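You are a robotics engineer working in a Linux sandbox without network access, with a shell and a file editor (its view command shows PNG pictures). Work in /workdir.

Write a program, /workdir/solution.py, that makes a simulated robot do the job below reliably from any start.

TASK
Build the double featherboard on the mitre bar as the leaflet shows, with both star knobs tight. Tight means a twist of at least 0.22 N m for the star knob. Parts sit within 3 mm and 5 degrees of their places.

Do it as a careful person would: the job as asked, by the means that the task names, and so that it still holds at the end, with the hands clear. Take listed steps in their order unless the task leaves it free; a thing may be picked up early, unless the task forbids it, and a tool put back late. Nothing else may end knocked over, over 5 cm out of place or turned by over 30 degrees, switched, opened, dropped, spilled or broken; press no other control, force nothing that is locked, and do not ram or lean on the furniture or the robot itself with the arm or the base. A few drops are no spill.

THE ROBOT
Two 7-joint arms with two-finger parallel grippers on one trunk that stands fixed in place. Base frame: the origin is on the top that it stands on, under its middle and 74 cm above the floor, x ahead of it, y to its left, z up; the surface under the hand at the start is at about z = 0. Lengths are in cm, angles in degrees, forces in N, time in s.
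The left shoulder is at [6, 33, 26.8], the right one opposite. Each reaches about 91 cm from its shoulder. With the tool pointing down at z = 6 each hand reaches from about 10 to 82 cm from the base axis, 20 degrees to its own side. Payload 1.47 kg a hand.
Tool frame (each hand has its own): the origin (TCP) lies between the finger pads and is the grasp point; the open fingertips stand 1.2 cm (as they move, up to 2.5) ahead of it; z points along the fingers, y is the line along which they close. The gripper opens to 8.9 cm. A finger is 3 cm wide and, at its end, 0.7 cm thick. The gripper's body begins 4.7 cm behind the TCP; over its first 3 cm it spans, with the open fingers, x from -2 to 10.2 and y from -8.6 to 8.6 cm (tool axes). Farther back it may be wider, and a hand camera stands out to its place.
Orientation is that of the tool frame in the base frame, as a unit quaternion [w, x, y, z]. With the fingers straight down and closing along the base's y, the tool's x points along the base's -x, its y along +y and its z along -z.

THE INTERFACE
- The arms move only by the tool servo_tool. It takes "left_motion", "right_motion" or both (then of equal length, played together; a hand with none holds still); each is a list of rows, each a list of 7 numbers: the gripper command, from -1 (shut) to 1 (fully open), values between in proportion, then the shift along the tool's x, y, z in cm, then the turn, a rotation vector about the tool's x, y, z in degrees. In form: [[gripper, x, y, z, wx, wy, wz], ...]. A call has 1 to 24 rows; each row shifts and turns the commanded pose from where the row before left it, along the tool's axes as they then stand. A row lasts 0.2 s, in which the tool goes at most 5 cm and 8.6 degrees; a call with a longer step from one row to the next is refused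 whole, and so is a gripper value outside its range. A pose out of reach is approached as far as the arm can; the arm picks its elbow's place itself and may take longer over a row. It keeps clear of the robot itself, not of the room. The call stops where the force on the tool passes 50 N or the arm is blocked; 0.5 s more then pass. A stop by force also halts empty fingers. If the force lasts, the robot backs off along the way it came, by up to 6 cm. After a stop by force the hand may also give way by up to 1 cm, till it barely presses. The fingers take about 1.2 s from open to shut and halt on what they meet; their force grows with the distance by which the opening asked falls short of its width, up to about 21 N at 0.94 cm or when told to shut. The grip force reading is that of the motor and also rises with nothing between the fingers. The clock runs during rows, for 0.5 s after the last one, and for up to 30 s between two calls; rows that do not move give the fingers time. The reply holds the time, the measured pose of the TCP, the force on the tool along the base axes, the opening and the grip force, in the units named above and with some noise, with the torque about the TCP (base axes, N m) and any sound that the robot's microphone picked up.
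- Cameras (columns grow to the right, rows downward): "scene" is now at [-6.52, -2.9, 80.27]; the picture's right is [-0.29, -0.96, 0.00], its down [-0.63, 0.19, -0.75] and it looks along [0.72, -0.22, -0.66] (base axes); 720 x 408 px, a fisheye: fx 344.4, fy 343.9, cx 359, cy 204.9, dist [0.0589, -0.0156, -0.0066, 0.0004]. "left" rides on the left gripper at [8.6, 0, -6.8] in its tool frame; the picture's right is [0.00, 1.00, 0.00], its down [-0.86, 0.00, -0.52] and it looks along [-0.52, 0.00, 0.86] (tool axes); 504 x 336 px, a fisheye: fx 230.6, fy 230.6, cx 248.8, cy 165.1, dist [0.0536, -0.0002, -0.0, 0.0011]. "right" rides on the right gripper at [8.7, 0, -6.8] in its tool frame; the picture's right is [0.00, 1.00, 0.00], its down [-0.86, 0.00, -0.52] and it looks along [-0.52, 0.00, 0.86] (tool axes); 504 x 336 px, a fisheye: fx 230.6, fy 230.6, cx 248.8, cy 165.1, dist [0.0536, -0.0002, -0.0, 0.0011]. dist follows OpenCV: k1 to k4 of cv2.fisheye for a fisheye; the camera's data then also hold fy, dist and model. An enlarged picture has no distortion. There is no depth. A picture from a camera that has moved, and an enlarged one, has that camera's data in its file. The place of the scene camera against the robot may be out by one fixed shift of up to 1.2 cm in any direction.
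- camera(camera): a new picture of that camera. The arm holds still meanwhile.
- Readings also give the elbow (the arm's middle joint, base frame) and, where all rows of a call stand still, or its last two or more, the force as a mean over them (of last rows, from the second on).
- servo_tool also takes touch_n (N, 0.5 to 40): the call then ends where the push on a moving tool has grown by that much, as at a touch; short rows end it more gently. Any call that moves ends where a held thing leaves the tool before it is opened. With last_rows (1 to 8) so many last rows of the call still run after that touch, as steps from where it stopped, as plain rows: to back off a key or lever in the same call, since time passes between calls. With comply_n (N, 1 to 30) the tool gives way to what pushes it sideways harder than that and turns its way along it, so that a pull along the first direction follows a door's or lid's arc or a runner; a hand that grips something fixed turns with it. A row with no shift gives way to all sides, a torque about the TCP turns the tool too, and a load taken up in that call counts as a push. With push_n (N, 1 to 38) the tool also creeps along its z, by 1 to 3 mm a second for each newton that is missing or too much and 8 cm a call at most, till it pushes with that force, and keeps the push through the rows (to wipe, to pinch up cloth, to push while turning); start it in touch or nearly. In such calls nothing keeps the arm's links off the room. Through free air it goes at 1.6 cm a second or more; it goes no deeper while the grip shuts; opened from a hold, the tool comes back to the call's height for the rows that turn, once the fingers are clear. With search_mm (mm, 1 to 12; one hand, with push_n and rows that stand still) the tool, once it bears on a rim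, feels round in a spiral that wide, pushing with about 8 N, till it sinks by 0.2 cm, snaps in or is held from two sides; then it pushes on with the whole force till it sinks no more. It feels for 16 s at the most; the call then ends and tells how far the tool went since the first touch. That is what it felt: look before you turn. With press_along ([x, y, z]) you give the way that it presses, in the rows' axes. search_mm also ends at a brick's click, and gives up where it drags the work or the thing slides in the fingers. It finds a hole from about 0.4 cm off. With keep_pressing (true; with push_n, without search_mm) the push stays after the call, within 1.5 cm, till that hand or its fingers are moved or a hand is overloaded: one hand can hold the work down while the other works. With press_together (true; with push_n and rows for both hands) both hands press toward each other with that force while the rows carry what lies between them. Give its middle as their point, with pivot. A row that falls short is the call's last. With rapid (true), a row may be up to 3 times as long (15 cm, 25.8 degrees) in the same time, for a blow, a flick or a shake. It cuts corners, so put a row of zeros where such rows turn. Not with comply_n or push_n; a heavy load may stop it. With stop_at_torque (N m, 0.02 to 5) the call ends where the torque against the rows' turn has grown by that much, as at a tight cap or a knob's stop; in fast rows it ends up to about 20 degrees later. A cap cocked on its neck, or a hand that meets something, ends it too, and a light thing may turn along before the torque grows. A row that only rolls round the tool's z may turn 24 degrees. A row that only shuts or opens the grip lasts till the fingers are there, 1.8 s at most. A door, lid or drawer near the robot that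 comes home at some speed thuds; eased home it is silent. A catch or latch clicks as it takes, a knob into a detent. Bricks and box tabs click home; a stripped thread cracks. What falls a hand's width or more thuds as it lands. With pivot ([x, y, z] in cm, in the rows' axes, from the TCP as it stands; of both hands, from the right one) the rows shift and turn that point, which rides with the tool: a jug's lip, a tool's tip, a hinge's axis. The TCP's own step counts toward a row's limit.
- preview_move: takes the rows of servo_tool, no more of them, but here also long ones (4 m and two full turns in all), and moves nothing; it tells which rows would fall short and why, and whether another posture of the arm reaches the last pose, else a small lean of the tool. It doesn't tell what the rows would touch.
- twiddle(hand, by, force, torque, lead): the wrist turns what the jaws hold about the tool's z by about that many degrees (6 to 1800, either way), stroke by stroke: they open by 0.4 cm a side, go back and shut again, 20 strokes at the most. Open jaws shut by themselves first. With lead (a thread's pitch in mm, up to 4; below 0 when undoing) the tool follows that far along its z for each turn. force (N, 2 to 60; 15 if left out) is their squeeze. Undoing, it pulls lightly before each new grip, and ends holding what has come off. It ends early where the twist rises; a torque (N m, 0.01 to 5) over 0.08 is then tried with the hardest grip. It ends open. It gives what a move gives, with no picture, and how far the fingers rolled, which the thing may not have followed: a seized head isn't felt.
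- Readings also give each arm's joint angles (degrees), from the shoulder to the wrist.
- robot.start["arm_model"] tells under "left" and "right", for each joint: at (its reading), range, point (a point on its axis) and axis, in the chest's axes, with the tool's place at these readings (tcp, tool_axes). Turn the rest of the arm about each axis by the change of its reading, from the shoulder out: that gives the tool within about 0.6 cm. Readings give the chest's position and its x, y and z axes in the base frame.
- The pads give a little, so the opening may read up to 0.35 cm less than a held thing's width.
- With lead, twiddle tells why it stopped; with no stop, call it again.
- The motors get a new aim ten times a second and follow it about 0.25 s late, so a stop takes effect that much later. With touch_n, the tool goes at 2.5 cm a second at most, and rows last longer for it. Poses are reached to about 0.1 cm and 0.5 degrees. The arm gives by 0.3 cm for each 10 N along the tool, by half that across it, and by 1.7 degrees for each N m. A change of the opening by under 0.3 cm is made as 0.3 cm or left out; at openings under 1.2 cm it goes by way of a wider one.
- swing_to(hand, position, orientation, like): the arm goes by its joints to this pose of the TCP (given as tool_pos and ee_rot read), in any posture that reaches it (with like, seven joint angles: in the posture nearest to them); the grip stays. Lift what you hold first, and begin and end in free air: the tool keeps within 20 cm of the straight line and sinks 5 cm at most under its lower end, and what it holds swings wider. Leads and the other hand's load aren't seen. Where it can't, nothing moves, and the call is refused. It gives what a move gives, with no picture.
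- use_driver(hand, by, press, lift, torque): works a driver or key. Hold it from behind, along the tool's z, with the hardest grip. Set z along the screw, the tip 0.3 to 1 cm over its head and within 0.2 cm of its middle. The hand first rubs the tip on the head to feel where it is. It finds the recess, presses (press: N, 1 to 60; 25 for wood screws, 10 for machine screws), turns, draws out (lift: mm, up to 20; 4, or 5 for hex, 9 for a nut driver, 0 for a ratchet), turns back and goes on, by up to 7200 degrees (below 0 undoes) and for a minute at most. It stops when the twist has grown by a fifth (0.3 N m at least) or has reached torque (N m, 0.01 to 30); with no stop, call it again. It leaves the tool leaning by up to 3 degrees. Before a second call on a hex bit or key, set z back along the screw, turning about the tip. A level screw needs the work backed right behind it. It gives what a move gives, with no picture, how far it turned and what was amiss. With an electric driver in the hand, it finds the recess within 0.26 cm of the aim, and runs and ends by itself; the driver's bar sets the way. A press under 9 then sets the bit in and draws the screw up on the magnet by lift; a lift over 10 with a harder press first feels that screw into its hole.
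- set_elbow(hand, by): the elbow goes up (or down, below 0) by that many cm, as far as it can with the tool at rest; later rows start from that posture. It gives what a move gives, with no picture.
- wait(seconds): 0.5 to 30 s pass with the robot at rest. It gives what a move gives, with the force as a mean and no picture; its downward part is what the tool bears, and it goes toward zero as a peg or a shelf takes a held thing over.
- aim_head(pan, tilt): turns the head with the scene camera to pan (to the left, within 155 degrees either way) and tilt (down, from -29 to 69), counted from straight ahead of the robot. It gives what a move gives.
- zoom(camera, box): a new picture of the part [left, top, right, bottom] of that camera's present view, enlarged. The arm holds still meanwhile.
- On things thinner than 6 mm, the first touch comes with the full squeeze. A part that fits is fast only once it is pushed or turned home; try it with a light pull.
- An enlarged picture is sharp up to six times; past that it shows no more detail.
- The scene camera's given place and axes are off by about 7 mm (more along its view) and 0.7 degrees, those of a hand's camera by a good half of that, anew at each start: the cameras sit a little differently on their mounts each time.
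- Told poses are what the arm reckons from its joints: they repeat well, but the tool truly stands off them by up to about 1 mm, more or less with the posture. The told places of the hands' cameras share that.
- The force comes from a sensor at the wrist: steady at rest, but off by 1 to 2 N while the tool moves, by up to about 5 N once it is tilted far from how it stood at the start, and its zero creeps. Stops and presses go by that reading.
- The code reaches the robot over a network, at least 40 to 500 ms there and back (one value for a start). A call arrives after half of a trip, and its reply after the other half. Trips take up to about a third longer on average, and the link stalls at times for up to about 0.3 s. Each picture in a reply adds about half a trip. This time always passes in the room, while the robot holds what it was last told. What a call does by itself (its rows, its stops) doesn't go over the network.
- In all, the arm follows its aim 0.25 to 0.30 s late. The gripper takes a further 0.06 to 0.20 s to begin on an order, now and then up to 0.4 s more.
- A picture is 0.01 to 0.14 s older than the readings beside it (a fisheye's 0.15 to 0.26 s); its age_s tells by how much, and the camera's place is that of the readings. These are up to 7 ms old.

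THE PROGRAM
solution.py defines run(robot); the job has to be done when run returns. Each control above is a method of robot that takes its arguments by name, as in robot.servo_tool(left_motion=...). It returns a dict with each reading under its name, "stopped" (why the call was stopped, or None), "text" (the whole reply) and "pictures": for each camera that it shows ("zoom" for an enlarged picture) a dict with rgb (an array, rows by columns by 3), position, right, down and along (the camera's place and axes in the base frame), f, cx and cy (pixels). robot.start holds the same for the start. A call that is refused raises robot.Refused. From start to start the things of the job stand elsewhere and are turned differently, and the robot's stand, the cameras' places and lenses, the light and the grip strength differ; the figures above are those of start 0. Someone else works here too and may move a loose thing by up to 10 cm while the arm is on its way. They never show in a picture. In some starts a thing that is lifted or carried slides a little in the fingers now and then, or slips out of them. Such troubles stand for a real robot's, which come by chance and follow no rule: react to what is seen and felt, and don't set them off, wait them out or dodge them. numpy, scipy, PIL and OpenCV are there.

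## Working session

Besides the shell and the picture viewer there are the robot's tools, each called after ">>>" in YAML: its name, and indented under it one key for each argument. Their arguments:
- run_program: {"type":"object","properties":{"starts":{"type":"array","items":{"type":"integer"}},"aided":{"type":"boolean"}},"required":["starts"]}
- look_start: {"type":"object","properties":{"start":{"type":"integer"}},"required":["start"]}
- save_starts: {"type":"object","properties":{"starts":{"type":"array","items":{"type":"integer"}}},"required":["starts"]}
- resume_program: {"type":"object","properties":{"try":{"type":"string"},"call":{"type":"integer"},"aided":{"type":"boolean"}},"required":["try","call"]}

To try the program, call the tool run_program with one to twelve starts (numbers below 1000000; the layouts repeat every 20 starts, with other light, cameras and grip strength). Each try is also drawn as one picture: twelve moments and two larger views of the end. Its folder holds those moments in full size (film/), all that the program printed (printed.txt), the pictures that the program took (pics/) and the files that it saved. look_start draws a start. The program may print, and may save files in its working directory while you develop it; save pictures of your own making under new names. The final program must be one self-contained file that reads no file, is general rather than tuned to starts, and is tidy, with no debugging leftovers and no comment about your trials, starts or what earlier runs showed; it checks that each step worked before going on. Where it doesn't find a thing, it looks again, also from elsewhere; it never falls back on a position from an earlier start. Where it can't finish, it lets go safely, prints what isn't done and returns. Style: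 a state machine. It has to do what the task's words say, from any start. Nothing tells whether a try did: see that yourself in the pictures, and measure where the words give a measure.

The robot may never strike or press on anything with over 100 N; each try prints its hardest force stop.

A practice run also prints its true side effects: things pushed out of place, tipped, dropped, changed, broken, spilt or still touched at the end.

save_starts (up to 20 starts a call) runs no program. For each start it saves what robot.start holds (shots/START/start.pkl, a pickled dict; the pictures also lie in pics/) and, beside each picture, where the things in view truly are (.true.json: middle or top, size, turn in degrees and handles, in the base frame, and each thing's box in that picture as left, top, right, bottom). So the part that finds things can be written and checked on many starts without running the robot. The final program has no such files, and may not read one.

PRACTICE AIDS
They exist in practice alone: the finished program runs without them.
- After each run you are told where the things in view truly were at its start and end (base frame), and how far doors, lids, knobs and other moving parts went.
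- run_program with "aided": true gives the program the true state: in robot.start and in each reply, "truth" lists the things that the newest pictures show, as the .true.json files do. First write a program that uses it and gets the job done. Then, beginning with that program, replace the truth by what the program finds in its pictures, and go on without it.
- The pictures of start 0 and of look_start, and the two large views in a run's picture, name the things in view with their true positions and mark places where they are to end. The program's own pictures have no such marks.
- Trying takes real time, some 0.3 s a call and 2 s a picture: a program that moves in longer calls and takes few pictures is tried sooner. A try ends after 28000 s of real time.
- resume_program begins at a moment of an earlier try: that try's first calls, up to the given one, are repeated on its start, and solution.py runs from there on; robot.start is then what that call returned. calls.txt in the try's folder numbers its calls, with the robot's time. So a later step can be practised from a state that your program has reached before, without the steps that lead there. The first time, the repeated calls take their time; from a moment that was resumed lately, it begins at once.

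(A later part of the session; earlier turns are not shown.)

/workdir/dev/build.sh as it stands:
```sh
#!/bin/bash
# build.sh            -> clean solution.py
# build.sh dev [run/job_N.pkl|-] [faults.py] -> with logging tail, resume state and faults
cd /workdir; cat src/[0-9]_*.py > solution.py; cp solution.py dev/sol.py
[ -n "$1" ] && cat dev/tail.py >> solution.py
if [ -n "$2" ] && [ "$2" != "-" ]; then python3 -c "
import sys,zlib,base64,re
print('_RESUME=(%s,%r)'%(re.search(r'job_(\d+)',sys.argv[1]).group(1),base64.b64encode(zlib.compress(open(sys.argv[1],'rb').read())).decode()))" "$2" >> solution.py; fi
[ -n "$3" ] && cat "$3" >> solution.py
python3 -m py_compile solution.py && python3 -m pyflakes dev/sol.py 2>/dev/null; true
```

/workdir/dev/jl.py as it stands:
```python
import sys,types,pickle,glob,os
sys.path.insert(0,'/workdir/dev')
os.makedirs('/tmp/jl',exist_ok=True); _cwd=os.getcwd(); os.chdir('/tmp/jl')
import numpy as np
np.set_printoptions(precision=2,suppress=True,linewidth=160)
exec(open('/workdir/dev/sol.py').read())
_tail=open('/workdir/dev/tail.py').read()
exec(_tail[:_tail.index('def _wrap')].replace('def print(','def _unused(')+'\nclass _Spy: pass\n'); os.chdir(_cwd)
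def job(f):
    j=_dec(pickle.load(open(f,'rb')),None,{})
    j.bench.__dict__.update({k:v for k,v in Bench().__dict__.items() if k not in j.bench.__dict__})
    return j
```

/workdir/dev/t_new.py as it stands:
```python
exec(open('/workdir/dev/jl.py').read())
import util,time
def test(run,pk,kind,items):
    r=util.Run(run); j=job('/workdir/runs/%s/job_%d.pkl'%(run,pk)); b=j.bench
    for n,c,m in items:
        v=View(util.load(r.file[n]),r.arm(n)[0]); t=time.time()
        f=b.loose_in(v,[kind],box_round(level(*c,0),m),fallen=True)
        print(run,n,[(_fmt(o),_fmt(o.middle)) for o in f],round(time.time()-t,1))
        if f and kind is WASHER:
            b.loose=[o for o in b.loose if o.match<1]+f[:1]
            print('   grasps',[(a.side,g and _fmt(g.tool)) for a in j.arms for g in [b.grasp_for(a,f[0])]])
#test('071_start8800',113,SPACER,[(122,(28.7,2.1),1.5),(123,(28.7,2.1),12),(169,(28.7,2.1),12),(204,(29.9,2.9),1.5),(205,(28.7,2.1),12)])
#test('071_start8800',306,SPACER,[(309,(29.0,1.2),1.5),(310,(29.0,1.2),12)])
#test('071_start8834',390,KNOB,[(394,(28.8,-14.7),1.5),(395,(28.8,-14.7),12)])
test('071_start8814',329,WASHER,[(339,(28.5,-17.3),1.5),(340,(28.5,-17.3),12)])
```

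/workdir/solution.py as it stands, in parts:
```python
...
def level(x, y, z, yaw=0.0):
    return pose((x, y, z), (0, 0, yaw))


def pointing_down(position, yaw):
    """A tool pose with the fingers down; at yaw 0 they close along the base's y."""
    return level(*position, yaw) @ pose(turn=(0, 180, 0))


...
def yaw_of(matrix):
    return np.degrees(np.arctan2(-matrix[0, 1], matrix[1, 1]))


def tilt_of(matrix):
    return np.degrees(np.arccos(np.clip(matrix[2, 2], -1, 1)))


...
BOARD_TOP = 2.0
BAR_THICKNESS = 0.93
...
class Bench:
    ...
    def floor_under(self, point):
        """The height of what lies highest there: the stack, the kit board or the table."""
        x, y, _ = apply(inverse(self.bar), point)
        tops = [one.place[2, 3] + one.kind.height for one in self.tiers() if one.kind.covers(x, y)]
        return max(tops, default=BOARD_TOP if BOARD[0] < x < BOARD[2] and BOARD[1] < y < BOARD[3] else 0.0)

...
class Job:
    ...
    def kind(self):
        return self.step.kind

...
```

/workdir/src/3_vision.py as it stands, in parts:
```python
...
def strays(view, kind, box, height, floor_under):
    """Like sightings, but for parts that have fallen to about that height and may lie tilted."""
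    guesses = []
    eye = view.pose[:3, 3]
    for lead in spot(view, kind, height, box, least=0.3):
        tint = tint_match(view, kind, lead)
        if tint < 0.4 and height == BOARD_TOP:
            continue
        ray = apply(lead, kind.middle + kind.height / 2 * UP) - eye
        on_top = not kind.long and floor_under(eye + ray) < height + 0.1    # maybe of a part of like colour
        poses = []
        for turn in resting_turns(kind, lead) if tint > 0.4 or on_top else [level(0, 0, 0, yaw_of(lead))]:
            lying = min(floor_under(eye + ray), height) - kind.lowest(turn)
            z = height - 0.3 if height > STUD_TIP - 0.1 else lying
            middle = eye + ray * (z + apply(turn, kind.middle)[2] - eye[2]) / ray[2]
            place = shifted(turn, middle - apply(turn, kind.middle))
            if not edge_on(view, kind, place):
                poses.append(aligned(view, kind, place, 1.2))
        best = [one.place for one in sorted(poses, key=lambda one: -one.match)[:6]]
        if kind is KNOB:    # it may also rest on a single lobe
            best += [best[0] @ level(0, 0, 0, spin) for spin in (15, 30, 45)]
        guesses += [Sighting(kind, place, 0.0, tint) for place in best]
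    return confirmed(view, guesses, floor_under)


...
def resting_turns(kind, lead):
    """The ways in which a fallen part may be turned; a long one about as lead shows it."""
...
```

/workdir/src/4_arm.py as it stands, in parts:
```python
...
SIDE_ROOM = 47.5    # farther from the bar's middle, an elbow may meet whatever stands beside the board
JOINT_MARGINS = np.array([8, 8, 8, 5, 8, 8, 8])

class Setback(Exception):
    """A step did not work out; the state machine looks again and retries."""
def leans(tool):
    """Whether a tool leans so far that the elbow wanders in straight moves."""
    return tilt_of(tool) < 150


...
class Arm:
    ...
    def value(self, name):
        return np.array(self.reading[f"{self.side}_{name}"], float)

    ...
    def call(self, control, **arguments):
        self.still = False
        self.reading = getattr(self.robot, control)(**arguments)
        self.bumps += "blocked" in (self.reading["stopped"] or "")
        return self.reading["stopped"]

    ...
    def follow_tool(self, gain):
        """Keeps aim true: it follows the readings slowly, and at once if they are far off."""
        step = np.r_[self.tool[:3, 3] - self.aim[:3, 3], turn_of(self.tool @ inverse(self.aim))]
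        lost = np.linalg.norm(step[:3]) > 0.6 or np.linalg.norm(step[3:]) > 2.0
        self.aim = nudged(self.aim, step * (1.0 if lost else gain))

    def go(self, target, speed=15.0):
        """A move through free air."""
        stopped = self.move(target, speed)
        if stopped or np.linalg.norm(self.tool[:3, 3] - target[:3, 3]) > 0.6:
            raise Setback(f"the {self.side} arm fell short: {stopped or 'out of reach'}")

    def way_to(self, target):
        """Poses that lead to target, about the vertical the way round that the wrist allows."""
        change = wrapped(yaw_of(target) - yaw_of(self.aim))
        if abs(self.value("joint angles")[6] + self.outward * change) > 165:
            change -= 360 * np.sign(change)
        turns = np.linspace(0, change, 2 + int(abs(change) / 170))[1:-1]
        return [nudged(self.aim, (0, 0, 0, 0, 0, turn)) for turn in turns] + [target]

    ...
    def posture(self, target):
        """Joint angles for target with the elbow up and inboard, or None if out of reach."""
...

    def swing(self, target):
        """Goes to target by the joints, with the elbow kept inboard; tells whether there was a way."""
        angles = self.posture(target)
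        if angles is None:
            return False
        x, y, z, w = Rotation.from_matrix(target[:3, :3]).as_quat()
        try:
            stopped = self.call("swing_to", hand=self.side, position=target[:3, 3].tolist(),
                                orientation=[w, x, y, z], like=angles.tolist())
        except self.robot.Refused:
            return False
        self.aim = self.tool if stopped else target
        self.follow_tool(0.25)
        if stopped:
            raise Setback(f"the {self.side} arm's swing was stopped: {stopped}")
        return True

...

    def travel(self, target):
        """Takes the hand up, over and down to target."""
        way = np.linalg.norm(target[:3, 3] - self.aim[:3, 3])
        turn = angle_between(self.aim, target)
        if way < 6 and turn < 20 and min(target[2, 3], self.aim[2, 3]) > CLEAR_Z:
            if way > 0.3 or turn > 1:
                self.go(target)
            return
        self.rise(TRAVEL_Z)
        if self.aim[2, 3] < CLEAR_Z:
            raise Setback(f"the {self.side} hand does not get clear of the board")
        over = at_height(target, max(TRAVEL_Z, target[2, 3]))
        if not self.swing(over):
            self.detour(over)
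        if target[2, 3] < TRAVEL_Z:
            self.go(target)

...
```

```bash
cd /workdir/dev; cat ed.py; python3 - <<'EOF'
import re
p='/workdir/src/4_arm.py'; s=open(p).read()
old=s[s.index("    def swing(self, target):"):s.index("    def travel(self, target):")]
new='''    def swing_to(self, target, angles):
        x, y, z, w = Rotation.from_matrix(target[:3, :3]).as_quat()
        stopped = self.call("swing_to", hand=self.side, position=target[:3, 3].tolist(),
                            orientation=[w, x, y, z], like=angles.tolist())
        self.aim = self.tool if stopped else target
        self.follow_tool(0.25)
        return stopped

    def swing(self, target):
        """Goes to target by the joints, with the elbow kept inboard; tells whether there was a way."""
        angles, start, start_angles = self.posture(target), self.aim, self.value("joint angles")
        if angles is None:
            return False
        try:
            stopped = self.swing_to(target, angles)
        except self.robot.Refused:
            return False
        if stopped and "blocked" in stopped:
            self.swing_to(start, start_angles)
        if stopped:
            raise Setback(f"the {self.side} arm's swing was stopped: {stopped}")
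        return True

    def detour(self, target):
        """Goes to target by way of upright poses; in a straight line where there is no swing."""
        if self.posture(target) is None:
            raise Setback(f"the {self.side} arm does not reach there")
        upright = [pointing_down(end[:3, 3], yaw_of(end)) for end in (self.aim, target) if leans(end)]
        for stop in [stop for stop in upright if self.posture(stop) is not None] + [target]:
            for waypoint in () if self.swing(stop) else self.way_to(stop):
                self.go(waypoint, 10.0)

'''
s=s.replace(old,new)
old='''        if not self.swing(over):
            self.detour(over)
'''
new='''        slanting = any(100 < tilt_of(end) < 150 for end in (self.aim, over))
        if (slanting and turn > 20) or not self.swing(over):    # turned while it slants, the elbow swings out
            self.detour(over)
'''
assert old in s; s=s.replace(old,new)
s=s.replace("JOINT_MARGINS = np.array([8, 8, 8, 5, 8, 8, 8])","JOINT_MARGINS = np.array([8, 8, 8, 5, 8, 8, 15])")
open(p,'w').write(s)
p='/workdir/src/3_vision.py'; s=open(p).read()
old='''        on_top = not kind.long and floor_under(eye + ray) < height + 0.1    # maybe of a part of like colour
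        poses = []
        for turn in resting_turns(kind, lead) if tint > 0.4 or on_top else [level(0, 0, 0, yaw_of(lead))]:
'''
new='''        on_stack = not kind.long and BOARD_TOP + BAR_THICKNESS + 0.1 < floor_under(eye + ray) < height + 0.1
        poses = []    # on the stack its colour tells little: the part below may have the same
        for turn in resting_turns(kind, lead) if tint > 0.4 or on_stack else [level(0, 0, 0, yaw_of(lead))]:
'''
assert old in s; s=s.replace(old,new)
open(p,'w').write(s)
EOF
cd ..; grep -n "BAR_THICKNESS" src/*.py | head; dev/build.sh; awk 'length>110' solution.py; cat dev/t_nom.py; cat dev/t_fp.py
```

```text
def sub(path, pairs):
    path='/workdir/src/'+path
    s=open(path).read()
    for a,b in pairs:
        assert s.count(a)==1,(a,s.count(a))
        s=s.replace(a,b)
    open(path,'w').write(s)
def between(path,a,b,new):
    path='/workdir/src/'+path
    s=open(path).read(); assert s.count(a)==1,a; i=s.index(a); j=s.index(b,i); open(path,'w').write(s[:i]+new+s[j:])
src/2_shapes.py:6:BAR_THICKNESS = 0.93
src/2_shapes.py:194:           np.vstack([polygon(rectangle(1.47, 10.47), BAR_THICKNESS - 0.04, 0.25)]
src/2_shapes.py:196:           strip(10.0, (-1.0, 1.0), BAR_THICKNESS), (-2.5, 0.0, 2.5), 180,
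src/2_shapes.py:198:BAR_BODY = replace(BAR, height=BAR_THICKNESS)
src/2_shapes.py:244:    steps, seat = [], BAR_THICKNESS
src/3_vision.py:303:        on_stack = not kind.long and BOARD_TOP + BAR_THICKNESS + 0.1 < floor_under(eye + ray) < height + 0.1
exec(open('/workdir/dev/jl.py').read())
import importlib.util,time,subprocess
subprocess.run('cat /workdir/old/src_v4/[0-9]_*.py > /tmp/jl/oldsol.py',shell=True)
old={}; exec(open('/tmp/jl/oldsol.py').read(),old); exec(_tail[:_tail.index('def _wrap')].replace('def print(','def _unused(').replace("open('log.txt'","open('/tmp/jl/l2.txt'")+'\nclass _Spy: pass\n',old)
n=0;bad=0
for d in ('042_start7403','042_start7414','042_start7400','042_start7408','042_start7401'):
  for f in sorted(glob.glob('/workdir/runs/%s/job_*.pkl'%d)):
    res=[]
    for G in (globals(),old):
        j=G['_dec'](pickle.load(open(f,'rb')),None,{}); b=j.bench
        known=[o for o in b.loose if o.kind is j.kind]
        if not known: res.append(None); continue
        p=G['likeliest'](known,b.bar); side=p.place[1,3]-b.bar[1,3]
        arm=j.arms[0 if side > 8 or (side > -8 and p.place[1, 3] > 6) else 1]
        t=time.time(); g=b.grasp_for(arm,p); res.append((g.tool,time.time()-t))
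    if res[0]:
        n+=1; same=np.allclose(res[0][0],res[1][0],atol=1e-3)
        if not same: print(f,p.kind.name,_fmt(res[0][0]),_fmt(res[1][0]))
        bad=max(bad,res[0][1])
print(n,bad)
for name,pk,w in (('051_start7506','job_340.pkl',(27.8,6.4)),):
    j=job('/workdir/runs/'+name+'/'+pk); p=[o for o in j.bench.loose if o.kind is WASHER][0]
    for z in (2,2.93,3.2):
        p.place=level(*w,z); g=j.bench.grasp_for(j.arms[0],p); print(z,g and (_fmt(g.tool),(g.near@j.arms[0].camera)[:3,3]))
# old (v4) vs new finder with fallen=True on stored views of stress runs, judged by the truth lines
exec(open('/workdir/dev/jl.py').read())
import util,time,subprocess,re,multiprocessing as mp
cv2.setNumThreads(1)
subprocess.run('cat /workdir/old/src_v4/[0-9]_*.py > /tmp/jl/oldsol.py',shell=True)
old={}; exec(open('/tmp/jl/oldsol.py').read(),old); exec(_tail[:_tail.index('def _wrap')].replace('def print(','def _unused(').replace("open('log.txt'","open('/tmp/jl/l2.txt'")+'\nclass _Spy: pass\n',old)
def one(a):
    run,n=a
    r=util.Run(run); T=open(r.R+'trace.txt').read().split('\n')
    i=[k for k,l in enumerate(T) if l.startswith('%d zoom'%n)]
    if not i or 'scene' in T[i[0]]: return None
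    truth=eval(T[i[0]+1].split('truth')[1])
    pk=max(k for k in [int(f.split('_')[-1][:-4]) for f in glob.glob(r.R+'job_*.pkl')] if k<=n)
    out=[]
    for G in (old,globals()):
        j=G['_dec'](pickle.load(open(r.R+'job_%d.pkl'%pk,'rb')),None,{}); b=j.bench; kind=j.kind
        if kind.name not in sys.argv[2:]: return None
        b.false_leads=[]
        v=G['View'](util.load(r.file[n]),r.arm(n)[0]); pic=v.picture
        ray=v.pose[:3,:3]@np.array([(252-pic['cx'])/pic['f'],(252-pic['cy'])/pic['f'],1]); eye=v.pose[:3,3]
        tr=[np.array(t[1]) for t in truth if t[0]==kind.name]
        wide=pic['f']<900
        z=3 if wide or not tr else min(tr,key=lambda t:np.linalg.norm(np.cross(t-eye,unit(ray))))[2]
        c=eye+ray*(z-eye[2])/ray[2]
        f=b.loose_in(v,[kind],G['box_round'](level(*c),12 if wide else 1.5),fallen=True)
        out.append(''.join('T' if any(np.linalg.norm(o.middle[:2]-t[:2])<(2 if kind.long else 0.9) for t in tr) else 'f(%.2f %d)'%(o.match,tilt_of(o.place)) for o in f))
    return run,n,kind.name[:6],'W' if wide else 'n',out
jobs=[]
for d in sorted(glob.glob('/workdir/runs/%s*'%sys.argv[1])):
    ns=sorted({int(l.split()[0][1:]) for l in open(d+'/log.txt') if "loose {'fallen'" in l})
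    jobs+=[(os.path.basename(d),n) for n in ns[:14]]
with mp.Pool(2) as P:
    same=0
    for r in P.imap(one,jobs):
        if r and r[-1][0]!=r[-1][1]: print(*r,flush=True)
        elif r: same+=1
print('same',same)
```

```bash
cd /workdir; sed -i 's/^#test/test/' dev/t_new.py; (python3 dev/t_nom.py; python3 dev/t_new.py) 2>&1 | cut -c1-250; dev/build.sh dev runs/072_start8814/job_156.pkl dev/f_one.py; cat dev/f_one.py
```

```text
45 5.068724155426025
2 None
2.93 ('<27.80 6.40 5.37|0.0 -0.0 75.0>', array([25.52, 14.88, 15.7 ]))
3.2 ('<27.80 6.40 5.37|0.0 -0.0 75.0>', array([25.52, 14.88, 15.7 ]))
071_start8800 122 [('spacer<28.32 3.00 5.57|52.2 78.1 -52.6> m0.82 t0.21', '[28.74 1.99 5.58]')] 0.4
071_start8800 123 [] 2.0
071_start8800 169 [] 2.2
071_start8800 204 [('spacer<28.31 3.01 5.58|52.2 78.1 -52.7> m0.81 t0.14', '[28.73 1.99 5.59]')] 1.1
071_start8800 205 [('spacer<29.14 0.99 5.52|-84.3 57.6 84.8> m0.73 t0.14', '[28.75 2.01 5.53]')] 2.6
071_start8800 309 [('spacer<29.17 1.06 5.78|-85.7 57.7 84.8> m0.82 t1.35', '[28.76 2.08 5.77]')] 1.7
071_start8800 310 [('spacer<29.09 1.10 5.84|-84.1 58.1 84.2> m0.79 t1.35', '[28.70 2.12 5.84]'), ('spacer<27.96 3.85 4.53|0.0 0.0 0.0> m0.68 t1.36', '[27.96 3.85 5.63]')] 3.3
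071_start8834 394 [('star k<29.32 -13.71 10.04|21.8 87.3 49.0> m0.66 t1.34', '[30.65 -13.31 10.12]')] 11.0
071_start8834 395 [('star k<29.29 -13.70 9.93|21.8 87.6 49.1> m0.57 t1.38', '[30.62 -13.30 10.01]')] 17.5
071_start8814 339 [('thick <28.19 -16.67 9.94|-93.2 49.4 93.8> m0.77 t2.25', '[28.10 -16.55 9.94]')] 2.7
   grasps [('left', '<28.76 -17.52 11.88|-21.6 -11.5 -122.6>'), ('right', '<27.45 -15.58 11.88|9.8 -18.4 55.3>')]
071_start8814 340 [('thick <27.92 -16.36 9.56|12.2 28.3 -44.0> m0.74 t0.50', '[27.97 -16.42 9.69]')] 3.5
   grasps [('left', '<28.09 -16.56 12.00|-35.0 -15.1 -131.3>'), ('right', '<28.09 -16.56 12.00|-12.2 28.3 43.8>')]

_STOP_AT=[None]
def _one(j):
    if _STOP_AT[0] is None: _STOP_AT[0]=len(j.bench.fitted)+1
    return j.finish if len(j.bench.fitted)>=_STOP_AT[0] else None
_FAULTS['choose']=_one
```

>>> resume_program:
  try: "072_start8814"
  call: 156
  aided: true

```text
start 8814: the program ran to its end; ended at 595 s after 314 calls; force stops 0; side effects: none; picture: runs/074_start8814/film.png
truly, at the start (base frame, cm): walnut comb middle [41.7, 11.3, 2.8], turned -86.0 degrees; maple comb middle [41.7, -37.8, 2.8], turned -93.0 degrees; clamp strap middle [40.5, -13.0, 3.2], turned -90.0 degrees; spacer middle [31.5, 7.0, 3.1], turned -90.0 degrees; thick washer middle [25.0, 7.0, 3.3], turned -90.0 degrees; spacer middle [31.5, 13.0, 3.1], turned -90.0 degrees; thick washer middle [25.0, 13.0, 3.3], turned -90.0 degrees; star knob middle [29.5, -33.0, 3.4], turned -90.0 degrees; star knob middle [29.5, -40.5, 3.4], turned -90.0 degrees; mitre bar middle [28.5, -13.0, 6.1], turned -90.0 degrees; featherboard kit board middle [34.5, -13.0, 1.8], turned -90.0 degrees; featherboard leaflet middle [63.4, -14.9, 13.3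], turned -92.0 degrees
truly, at the end (base frame, cm): walnut comb middle [29.7, -13.8, 3.7], turned -90.0 degrees; maple comb middle [41.7, -37.8, 2.8], turned -93.0 degrees; clamp strap middle [40.5, -13.0, 3.2], turned -90.0 degrees; spacer middle [28.4, -17.4, 5.6], turned -90.0 degrees; thick washer middle [25.0, 7.0, 3.3], turned -90.0 degrees; spacer middle [33.0, 3.0, 3.1], turned -142.0 degrees; thick washer middle [25.0, 13.0, 3.3], turned -90.0 degrees; star knob middle [29.5, -33.0, 3.4], turned -90.0 degrees; star knob middle [29.5, -40.5, 3.4], turned -90.0 degrees; mitre bar middle [28.5, -13.0, 6.1], turned -90.0 degrees; featherboard kit board middle [34.5, -13.0, 1.8], turned -90.0 degrees; featherboard leaflet middle [63.4, -14.9, 13.3], turned -92.0 degrees
the spacer has to be stood up
the left arm fell short: the elbow wanders too far out
the left arm fell short: the elbow wanders too far out
the left arm fell short: the elbow wanders too far out
the left arm fell short: the elbow wanders too far out
the left arm fell short: the elbow wanders too far out
the left arm fell short: the elbow wanders too far out
the left arm fell short: the elbow wanders too far out
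the left arm fell short: the elbow wanders too far out
the left arm fell short: the elbow wanders too far out
the left arm fell short: the elbow wanders too far out
the left arm fell short: the elbow wanders too far out
the left arm fell short: the elbow wanders too far out
the left arm fell short: the elbow wanders too far out
the left arm fell short: the elbow wanders too far out
the left arm fell short: the elbow wanders too far out
the left arm fell short: the elbow wanders too far out
the left arm fell short: the elbow wanders too far out
the left arm fell short: the elbow wanders too far out
not done: spacer, maple comb, clamp strap, thick washer, thick washer, star knob, star knob
max left elbow y 35.69
```

```bash
cd /workdir; grep swing_to runs/074_start8814/trace.txt | cut -c1-170; grep -v "resting\|loose" runs/074_start8814/log.txt | cut -c1-150 | head -60; timeout 500 python3 dev/t_fp.py 058 spacer
```

```text
157 swing_to right 251.8 [35.5, -39.98, 23.99] F [0.1, 0.0, 0.0] T [0.01, 0.03, 0.0] w 8.88 e -26.1 j4 145.5 j7 69.4 g 0.0  
158 swing_to left 255.2 [28.38, -13.07, 19.96] F [-0.1, -0.6, -0.6] T [0.1, 0.01, 0.01] w 8.88 e 23.99 j4 110.0 j7 -25.7 g 0.0  
163 swing_to left 260.4 [34.12, -1.6, 19.99] F [0.1, -0.6, 0.0] T [0.1, 0.01, -0.01] w 8.88 e 24.1 j4 103.6 j7 3.4 g 0.0  
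172 swing_to left 273.9 [32.74, -0.31, 19.95] F [0.0, -0.8, -0.3] T [0.13, 0.02, 0.01] w 4.24 e 29.4 j4 128.5 j7 -3.6 g 0.1  
180 swing_to left 290.1 [33.08, 3.14, 19.95] F [0.2, -0.7, -0.4] T [0.11, 0.03, 0.01] w 2.39 e 29.39 j4 133.3 j7 -82.2 g 28.4  
181 swing_to left 292.1 [33.07, 3.13, 20.02] F [0.2, -0.3, -0.5] T [0.02, 0.05, -0.04] w 2.39 e 31.2 j4 137.7 j7 -137.3 g 27.4  
196 swing_to left 307.4 [33.05, 3.08, 19.97] F [0.1, -0.3, -0.4] T [0.02, 0.03, -0.03] w 2.39 e 31.11 j4 137.8 j7 -136.8 g 27.9  
211 swing_to left 322.8 [33.07, 3.11, 19.98] F [0.1, -0.3, -0.5] T [0.01, 0.04, -0.04] w 2.39 e 31.1 j4 137.7 j7 -136.7 g 28.0  
226 swing_to left 338.2 [33.09, 3.1, 20.0] F [0.1, -0.3, -0.5] T [0.02, 0.04, -0.04] w 2.39 e 31.09 j4 137.7 j7 -137.0 g 27.7  
241 swing_to left 353.5 [33.06, 3.07, 20.02] F [-0.1, -0.3, -0.4] T [0.03, 0.02, -0.02] w 2.39 e 31.11 j4 137.8 j7 -137.0 g 28.2  
256 swing_to left 368.7 [33.07, 3.1, 20.02] F [0.0, -0.3, -0.5] T [0.01, 0.04, -0.01] w 2.39 e 31.1 j4 137.8 j7 -137.0 g 27.9  
271 swing_to left 384.1 [33.06, 3.09, 19.94] F [0.0, -0.4, -0.3] T [0.04, 0.01, -0.01] w 2.39 e 31.11 j4 137.8 j7 -137.1 g 28.1  
286 swing_to left 399.5 [33.11, 3.13, 20.03] F [-0.1, -0.3, 0.0] T [0.07, 0.0, 0.0] w 2.39 e 31.1 j4 137.7 j7 -137.0 g 27.3  
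301 swing_to left 415.0 [33.05, 3.09, 20.03] F [-0.1, -0.3, -0.1] T [0.07, 0.0, -0.01] w 2.39 e 31.11 j4 137.8 j7 -137.0 g 28.3  
316 swing_to left 430.5 [33.05, 3.08, 20.06] F [0.0, -0.2, -0.1] T [0.06, 0.01, 0.0] w 2.39 e 31.1 j4 137.7 j7 -137.0 g 28.3  
331 swing_to left 445.7 [33.15, 3.11, 19.97] F [0.2, -0.3, -0.1] T [0.06, 0.02, -0.04] w 2.39 e 31.21 j4 137.7 j7 -137.0 g 27.9  
346 swing_to left 461.0 [33.04, 3.09, 19.99] F [0.1, -0.3, -0.2] T [0.05, 0.02, -0.03] w 2.39 e 31.1 j4 137.8 j7 -137.0 g 27.9  
361 swing_to left 476.3 [33.12, 3.13, 19.96] F [0.2, -0.2, -0.2] T [0.04, 0.02, -0.04] w 2.39 e 31.2 j4 137.7 j7 -137.1 g 27.5  
376 swing_to left 491.6 [33.07, 3.11, 20.0] F [-0.1, -0.3, 0.1] T [0.08, -0.02, 0.0] w 2.39 e 31.1 j4 137.8 j7 -137.0 g 27.8  
391 swing_to left 506.7 [33.05, 3.09, 19.98] F [-0.1, -0.3, -0.1] T [0.06, 0.0, -0.01] w 2.39 e 31.1 j4 137.8 j7 -137.1 g 27.7  
406 swing_to left 522.4 [33.06, 3.12, 20.03] F [0.0, -0.3, 0.1] T [0.08, -0.02, -0.02] w 2.39 e 31.09 j4 137.8 j7 -137.0 g 28.2  
421 swing_to left 537.8 [33.08, 3.07, 19.97] F [0.0, -0.3, 0.0] T [0.07, 0.0, -0.02] w 2.39 e 31.11 j4 137.7 j7 -137.0 g 27.8  
436 swing_to left 553.2 [33.12, 3.09, 20.0] F [0.0, -0.1, 0.3] T [0.09, -0.02, 0.0] w 2.39 e 31.08 j4 137.7 j7 -137.0 g 28.1  
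451 swing_to left 569.0 [33.08, 3.15, 19.99] F [0.1, -0.1, 0.2] T [0.08, -0.01, -0.01] w 2.39 e 31.11 j4 137.8 j7 -137.1 g 27.9  
469 swing_to left 590.0 [33.88, 4.56, 19.99] F [-0.4, -0.5, 0.2] T [0.09, -0.06, 0.01] w 3.59 e 29.1 j4 134.0 j7 -85.7 g 0.0  
470 swing_to left 594.5 [35.5, 14.03, 23.99] F [-0.3, -0.6, 0.3] T [0.1, -0.05, 0.0] w 3.59 e 26.22 j4 137.1 j7 102.6 g 0.1  
#156 > choose spacer
  #156 grasp_for <33.28 -0.73 4.79|-23.2 -10.0 -131.8> 4.20
  #161 studs <28.40 -13.02 2.00|0.0 0.0 -0.1> True [-4.50 4.50] 0.79
#161 > approach 
  #161 grasp_for <33.28 -0.73 4.79|-23.2 -10.0 -131.8> 4.20
  #165 grasp_for <33.15 -0.69 4.79|-22.8 -10.4 -129.1> 4.20
#170 > grasp 
#177 the spacer has to be stood up
#177 > set_down 
  #177 grasp_for <31.91 1.32 5.49|-4.3 -32.7 -102.6> 4.20
  #177 rest_for <33.09 3.12 4.96|32.4 56.0 -53.9>
#186 the left arm fell short: the elbow wanders too far out
#186 > recover 
#188 > set_down 
  #188 grasp_for <31.91 1.32 5.49|-4.3 -32.7 -102.6> 4.20
  #188 rest_for <33.09 3.12 4.96|32.4 56.0 -53.9>
#201 the left arm fell short: the elbow wanders too far out
#201 > recover 
#203 > set_down 
  #203 grasp_for <31.91 1.32 5.49|-4.3 -32.7 -102.6> 4.20
  #203 rest_for <33.09 3.12 4.96|32.4 56.0 -53.9>
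#216 the left arm fell short: the elbow wanders too far out
#216 > recover 
#218 > set_down 
  #218 grasp_for <31.91 1.32 5.49|-4.3 -32.7 -102.6> 4.20
  #218 rest_for <33.09 3.12 4.96|32.4 56.0 -53.9>
#231 the left arm fell short: the elbow wanders too far out
#231 > recover 
#233 > set_down 
  #233 grasp_for <31.91 1.32 5.49|-4.3 -32.7 -102.6> 4.20
  #233 rest_for <33.09 3.12 4.96|32.4 56.0 -53.9>
#246 the left arm fell short: the elbow wanders too far out
#246 > recover 
#248 > set_down 
  #248 grasp_for <31.91 1.32 5.49|-4.3 -32.7 -102.6> 4.20
  #248 rest_for <33.09 3.12 4.96|32.4 56.0 -53.9>
#261 the left arm fell short: the elbow wanders too far out
#261 > recover 
#263 > set_down 
  #263 grasp_for <31.91 1.32 5.49|-4.3 -32.7 -102.6> 4.20
  #263 rest_for <33.09 3.12 4.96|32.4 56.0 -53.9>
#276 the left arm fell short: the elbow wanders too far out
#276 > recover 
#278 > set_down 
  #278 grasp_for <31.91 1.32 5.49|-4.3 -32.7 -102.6> 4.20
  #278 rest_for <33.09 3.12 4.96|32.4 56.0 -53.9>
#291 the left arm fell short: the elbow wanders too far out
#291 > recover 
#293 > set_down 
  #293 grasp_for <31.91 1.32 5.49|-4.3 -32.7 -102.6> 4.20
  #293 rest_for <33.09 3.12 4.96|32.4 56.0 -53.9>
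#306 the left arm fell short: the elbow wanders too far out
#306 > recover 
#308 > set_down 
  #308 grasp_for <31.91 1.32 5.49|-4.3 -32.7 -102.6> 4.20
  #308 rest_for <33.09 3.12 4.96|32.4 56.0 -53.9>
#321 the left arm fell short: the elbow wanders too far out
#321 > recover 
#323 > set_down 
  #323 grasp_for <31.91 1.32 5.49|-4.3 -32.7 -102.6> 4.20
same 31
```

```bash
cd /workdir; awk '$1>=176 && $1<=202' runs/074_start8814/trace.txt | grep -v truth | cut -c1-200; grep -h "rest_for" runs/0[4-7]*/log.txt | awk '{print $0}' | sort | uniq | awk -F'|' '{split($2,a," "); if (sqrt(a[1]^2+a[2]^2)>35) print}' | wc -l; for f in runs/0[4-7]*/log.txt; do c=$(grep -c "wanders" $f); [ $c -gt 0 ] && echo $f $c; done
```

```text
176 servo_tool left 282.3 [32.84, -0.34, 4.9] F [0.0, -0.7, -0.2] T [0.12, 0.02, 0.0] w 3.53 e 27.79 j4 137.1 j7 14.4 g 0.0  
177 servo_tool left 283.7 [32.83, -0.35, 4.9] F [0.2, -0.7, -0.2] T [0.11, 0.03, 0.0] w 2.39 e 27.8 j4 137.1 j7 14.4 g 27.9  
178 servo_tool left 285.8 [32.81, -0.33, 6.92] F [0.1, -0.7, -0.4] T [0.11, 0.03, 0.0] w 2.39 e 28.21 j4 136.9 j7 11.1 g 28.4  
179 servo_tool left 287.6 [32.78, -0.31, 20.06] F [0.1, -0.7, -0.3] T [0.12, 0.02, -0.01] w 2.39 e 29.5 j4 128.3 j7 -3.4 g 28.0  
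180 swing_to left 290.1 [33.08, 3.14, 19.95] F [0.2, -0.7, -0.4] T [0.11, 0.03, 0.01] w 2.39 e 29.39 j4 133.3 j7 -82.2 g 28.4  
181 swing_to left 292.1 [33.07, 3.13, 20.02] F [0.2, -0.3, -0.5] T [0.02, 0.05, -0.04] w 2.39 e 31.2 j4 137.7 j7 -137.3 g 27.4  
182 servo_tool left 293.0 [33.05, 3.13, 17.44] F [0.1, -0.5, -0.6] T [0.02, 0.05, -0.04] w 2.39 e 31.9 j4 138.6 j7 -139.7 g 28.1  
183 servo_tool left 293.8 [33.13, 3.13, 14.99] F [0.1, -0.3, -0.4] T [0.02, 0.04, -0.02] w 2.39 e 32.6 j4 138.9 j7 -142.0 g 28.0  
184 servo_tool left 294.7 [33.1, 3.12, 12.48] F [0.7, 0.0, -0.4] T [0.0, 0.08, -0.07] w 2.39 e 33.7 j4 139.1 j7 -144.1 g 27.7  
185 servo_tool left 295.7 [33.03, 3.08, 9.94] F [-0.1, -0.3, -0.9] T [-0.01, 0.05, -0.01] w 2.39 e 34.3 j4 138.9 j7 -146.2 g 28.3  
186 servo_tool left 296.5 [33.09, 3.08, 7.45] F [0.3, -0.3, -0.3] T [0.04, 0.04, -0.04] w 2.39 e 34.8 j4 138.1 j7 -148.2 g 28.0  
187 servo_tool left 297.8 [33.06, 3.08, 7.47] F [0.2, -0.3, -0.3] T [0.03, 0.04, -0.03] w 2.39 e 34.8 j4 138.2 j7 -148.2 g 28.1  
188 servo_tool left 299.5 [33.06, 3.08, 7.46] F [0.3, -0.2, -0.3] T [0.03, 0.04, -0.03] w 2.39 e 34.8 j4 138.2 j7 -148.2 g 27.8  
189 servo_tool left 301.3 [33.06, 3.08, 8.94] F [0.3, -0.4, -0.4] T [0.02, 0.05, -0.06] w 2.39 e 34.5 j4 138.6 j7 -146.8 g 27.8  
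190 servo_tool left 302.1 [33.05, 3.08, 9.47] F [0.2, -0.4, -0.4] T [0.03, 0.04, -0.05] w 2.39 e 34.39 j4 138.7 j7 -146.3 g 28.0  
191 servo_tool left 303.0 [32.95, 3.08, 11.5] F [0.0, -0.3, -0.5] T [0.02, 0.02, -0.01] w 2.39 e 33.8 j4 139.2 j7 -144.5 g 28.4  
192 servo_tool left 303.9 [32.99, 3.12, 13.64] F [0.2, -0.4, -0.3] T [0.04, 0.04, -0.05] w 2.39 e 33.2 j4 139.2 j7 -142.6 g 27.6  
193 servo_tool left 304.7 [33.04, 3.08, 15.76] F [0.1, -0.5, -0.2] T [0.05, 0.02, -0.04] w 2.39 e 32.49 j4 139.0 j7 -140.7 g 27.8  
194 servo_tool left 305.6 [33.1, 3.08, 17.82] F [0.1, -0.3, -0.6] T [0.0, 0.05, -0.04] w 2.39 e 31.81 j4 138.4 j7 -138.7 g 27.3  
195 servo_tool left 306.5 [33.02, 3.08, 19.96] F [0.3, -0.2, -0.5] T [0.01, 0.05, -0.05] w 2.39 e 31.11 j4 137.8 j7 -136.7 g 28.3  
196 swing_to left 307.4 [33.05, 3.08, 19.97] F [0.1, -0.3, -0.4] T [0.02, 0.03, -0.03] w 2.39 e 31.11 j4 137.8 j7 -136.8 g 27.9  
197 servo_tool left 308.3 [33.0, 3.07, 17.47] F [-0.1, 0.0, -0.6] T [-0.02, 0.03, 0.02] w 2.39 e 31.9 j4 138.6 j7 -139.2 g 27.2  
198 servo_tool left 309.2 [33.08, 3.14, 14.97] F [0.1, -0.4, -0.3] T [0.04, 0.02, -0.02] w 2.39 e 32.7 j4 139.0 j7 -141.5 g 27.9  
199 servo_tool left 310.0 [33.09, 3.14, 12.5] F [0.0, -0.3, -0.2] T [0.04, 0.02, -0.01] w 2.39 e 33.51 j4 139.0 j7 -143.7 g 27.9  
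200 servo_tool left 310.9 [33.12, 3.1, 10.02] F [0.2, 0.0, -0.1] T [0.04, 0.03, -0.02] w 2.39 e 34.09 j4 138.7 j7 -146.0 g 27.4  
201 servo_tool left 311.7 [33.14, 3.18, 7.49] F [0.3, -0.4, -0.2] T [0.08, 0.03, -0.05] w 2.39 e 34.7 j4 138.1 j7 -148.3 g 28.0  
202 servo_tool left 313.0 [33.09, 3.19, 7.47] F [0.1, -0.2, -0.3] T [0.03, 0.03, -0.03] w 2.39 e 34.7 j4 138.2 j7 -148.4 g 27.7  
85
runs/074_start8814/log.txt 18
```

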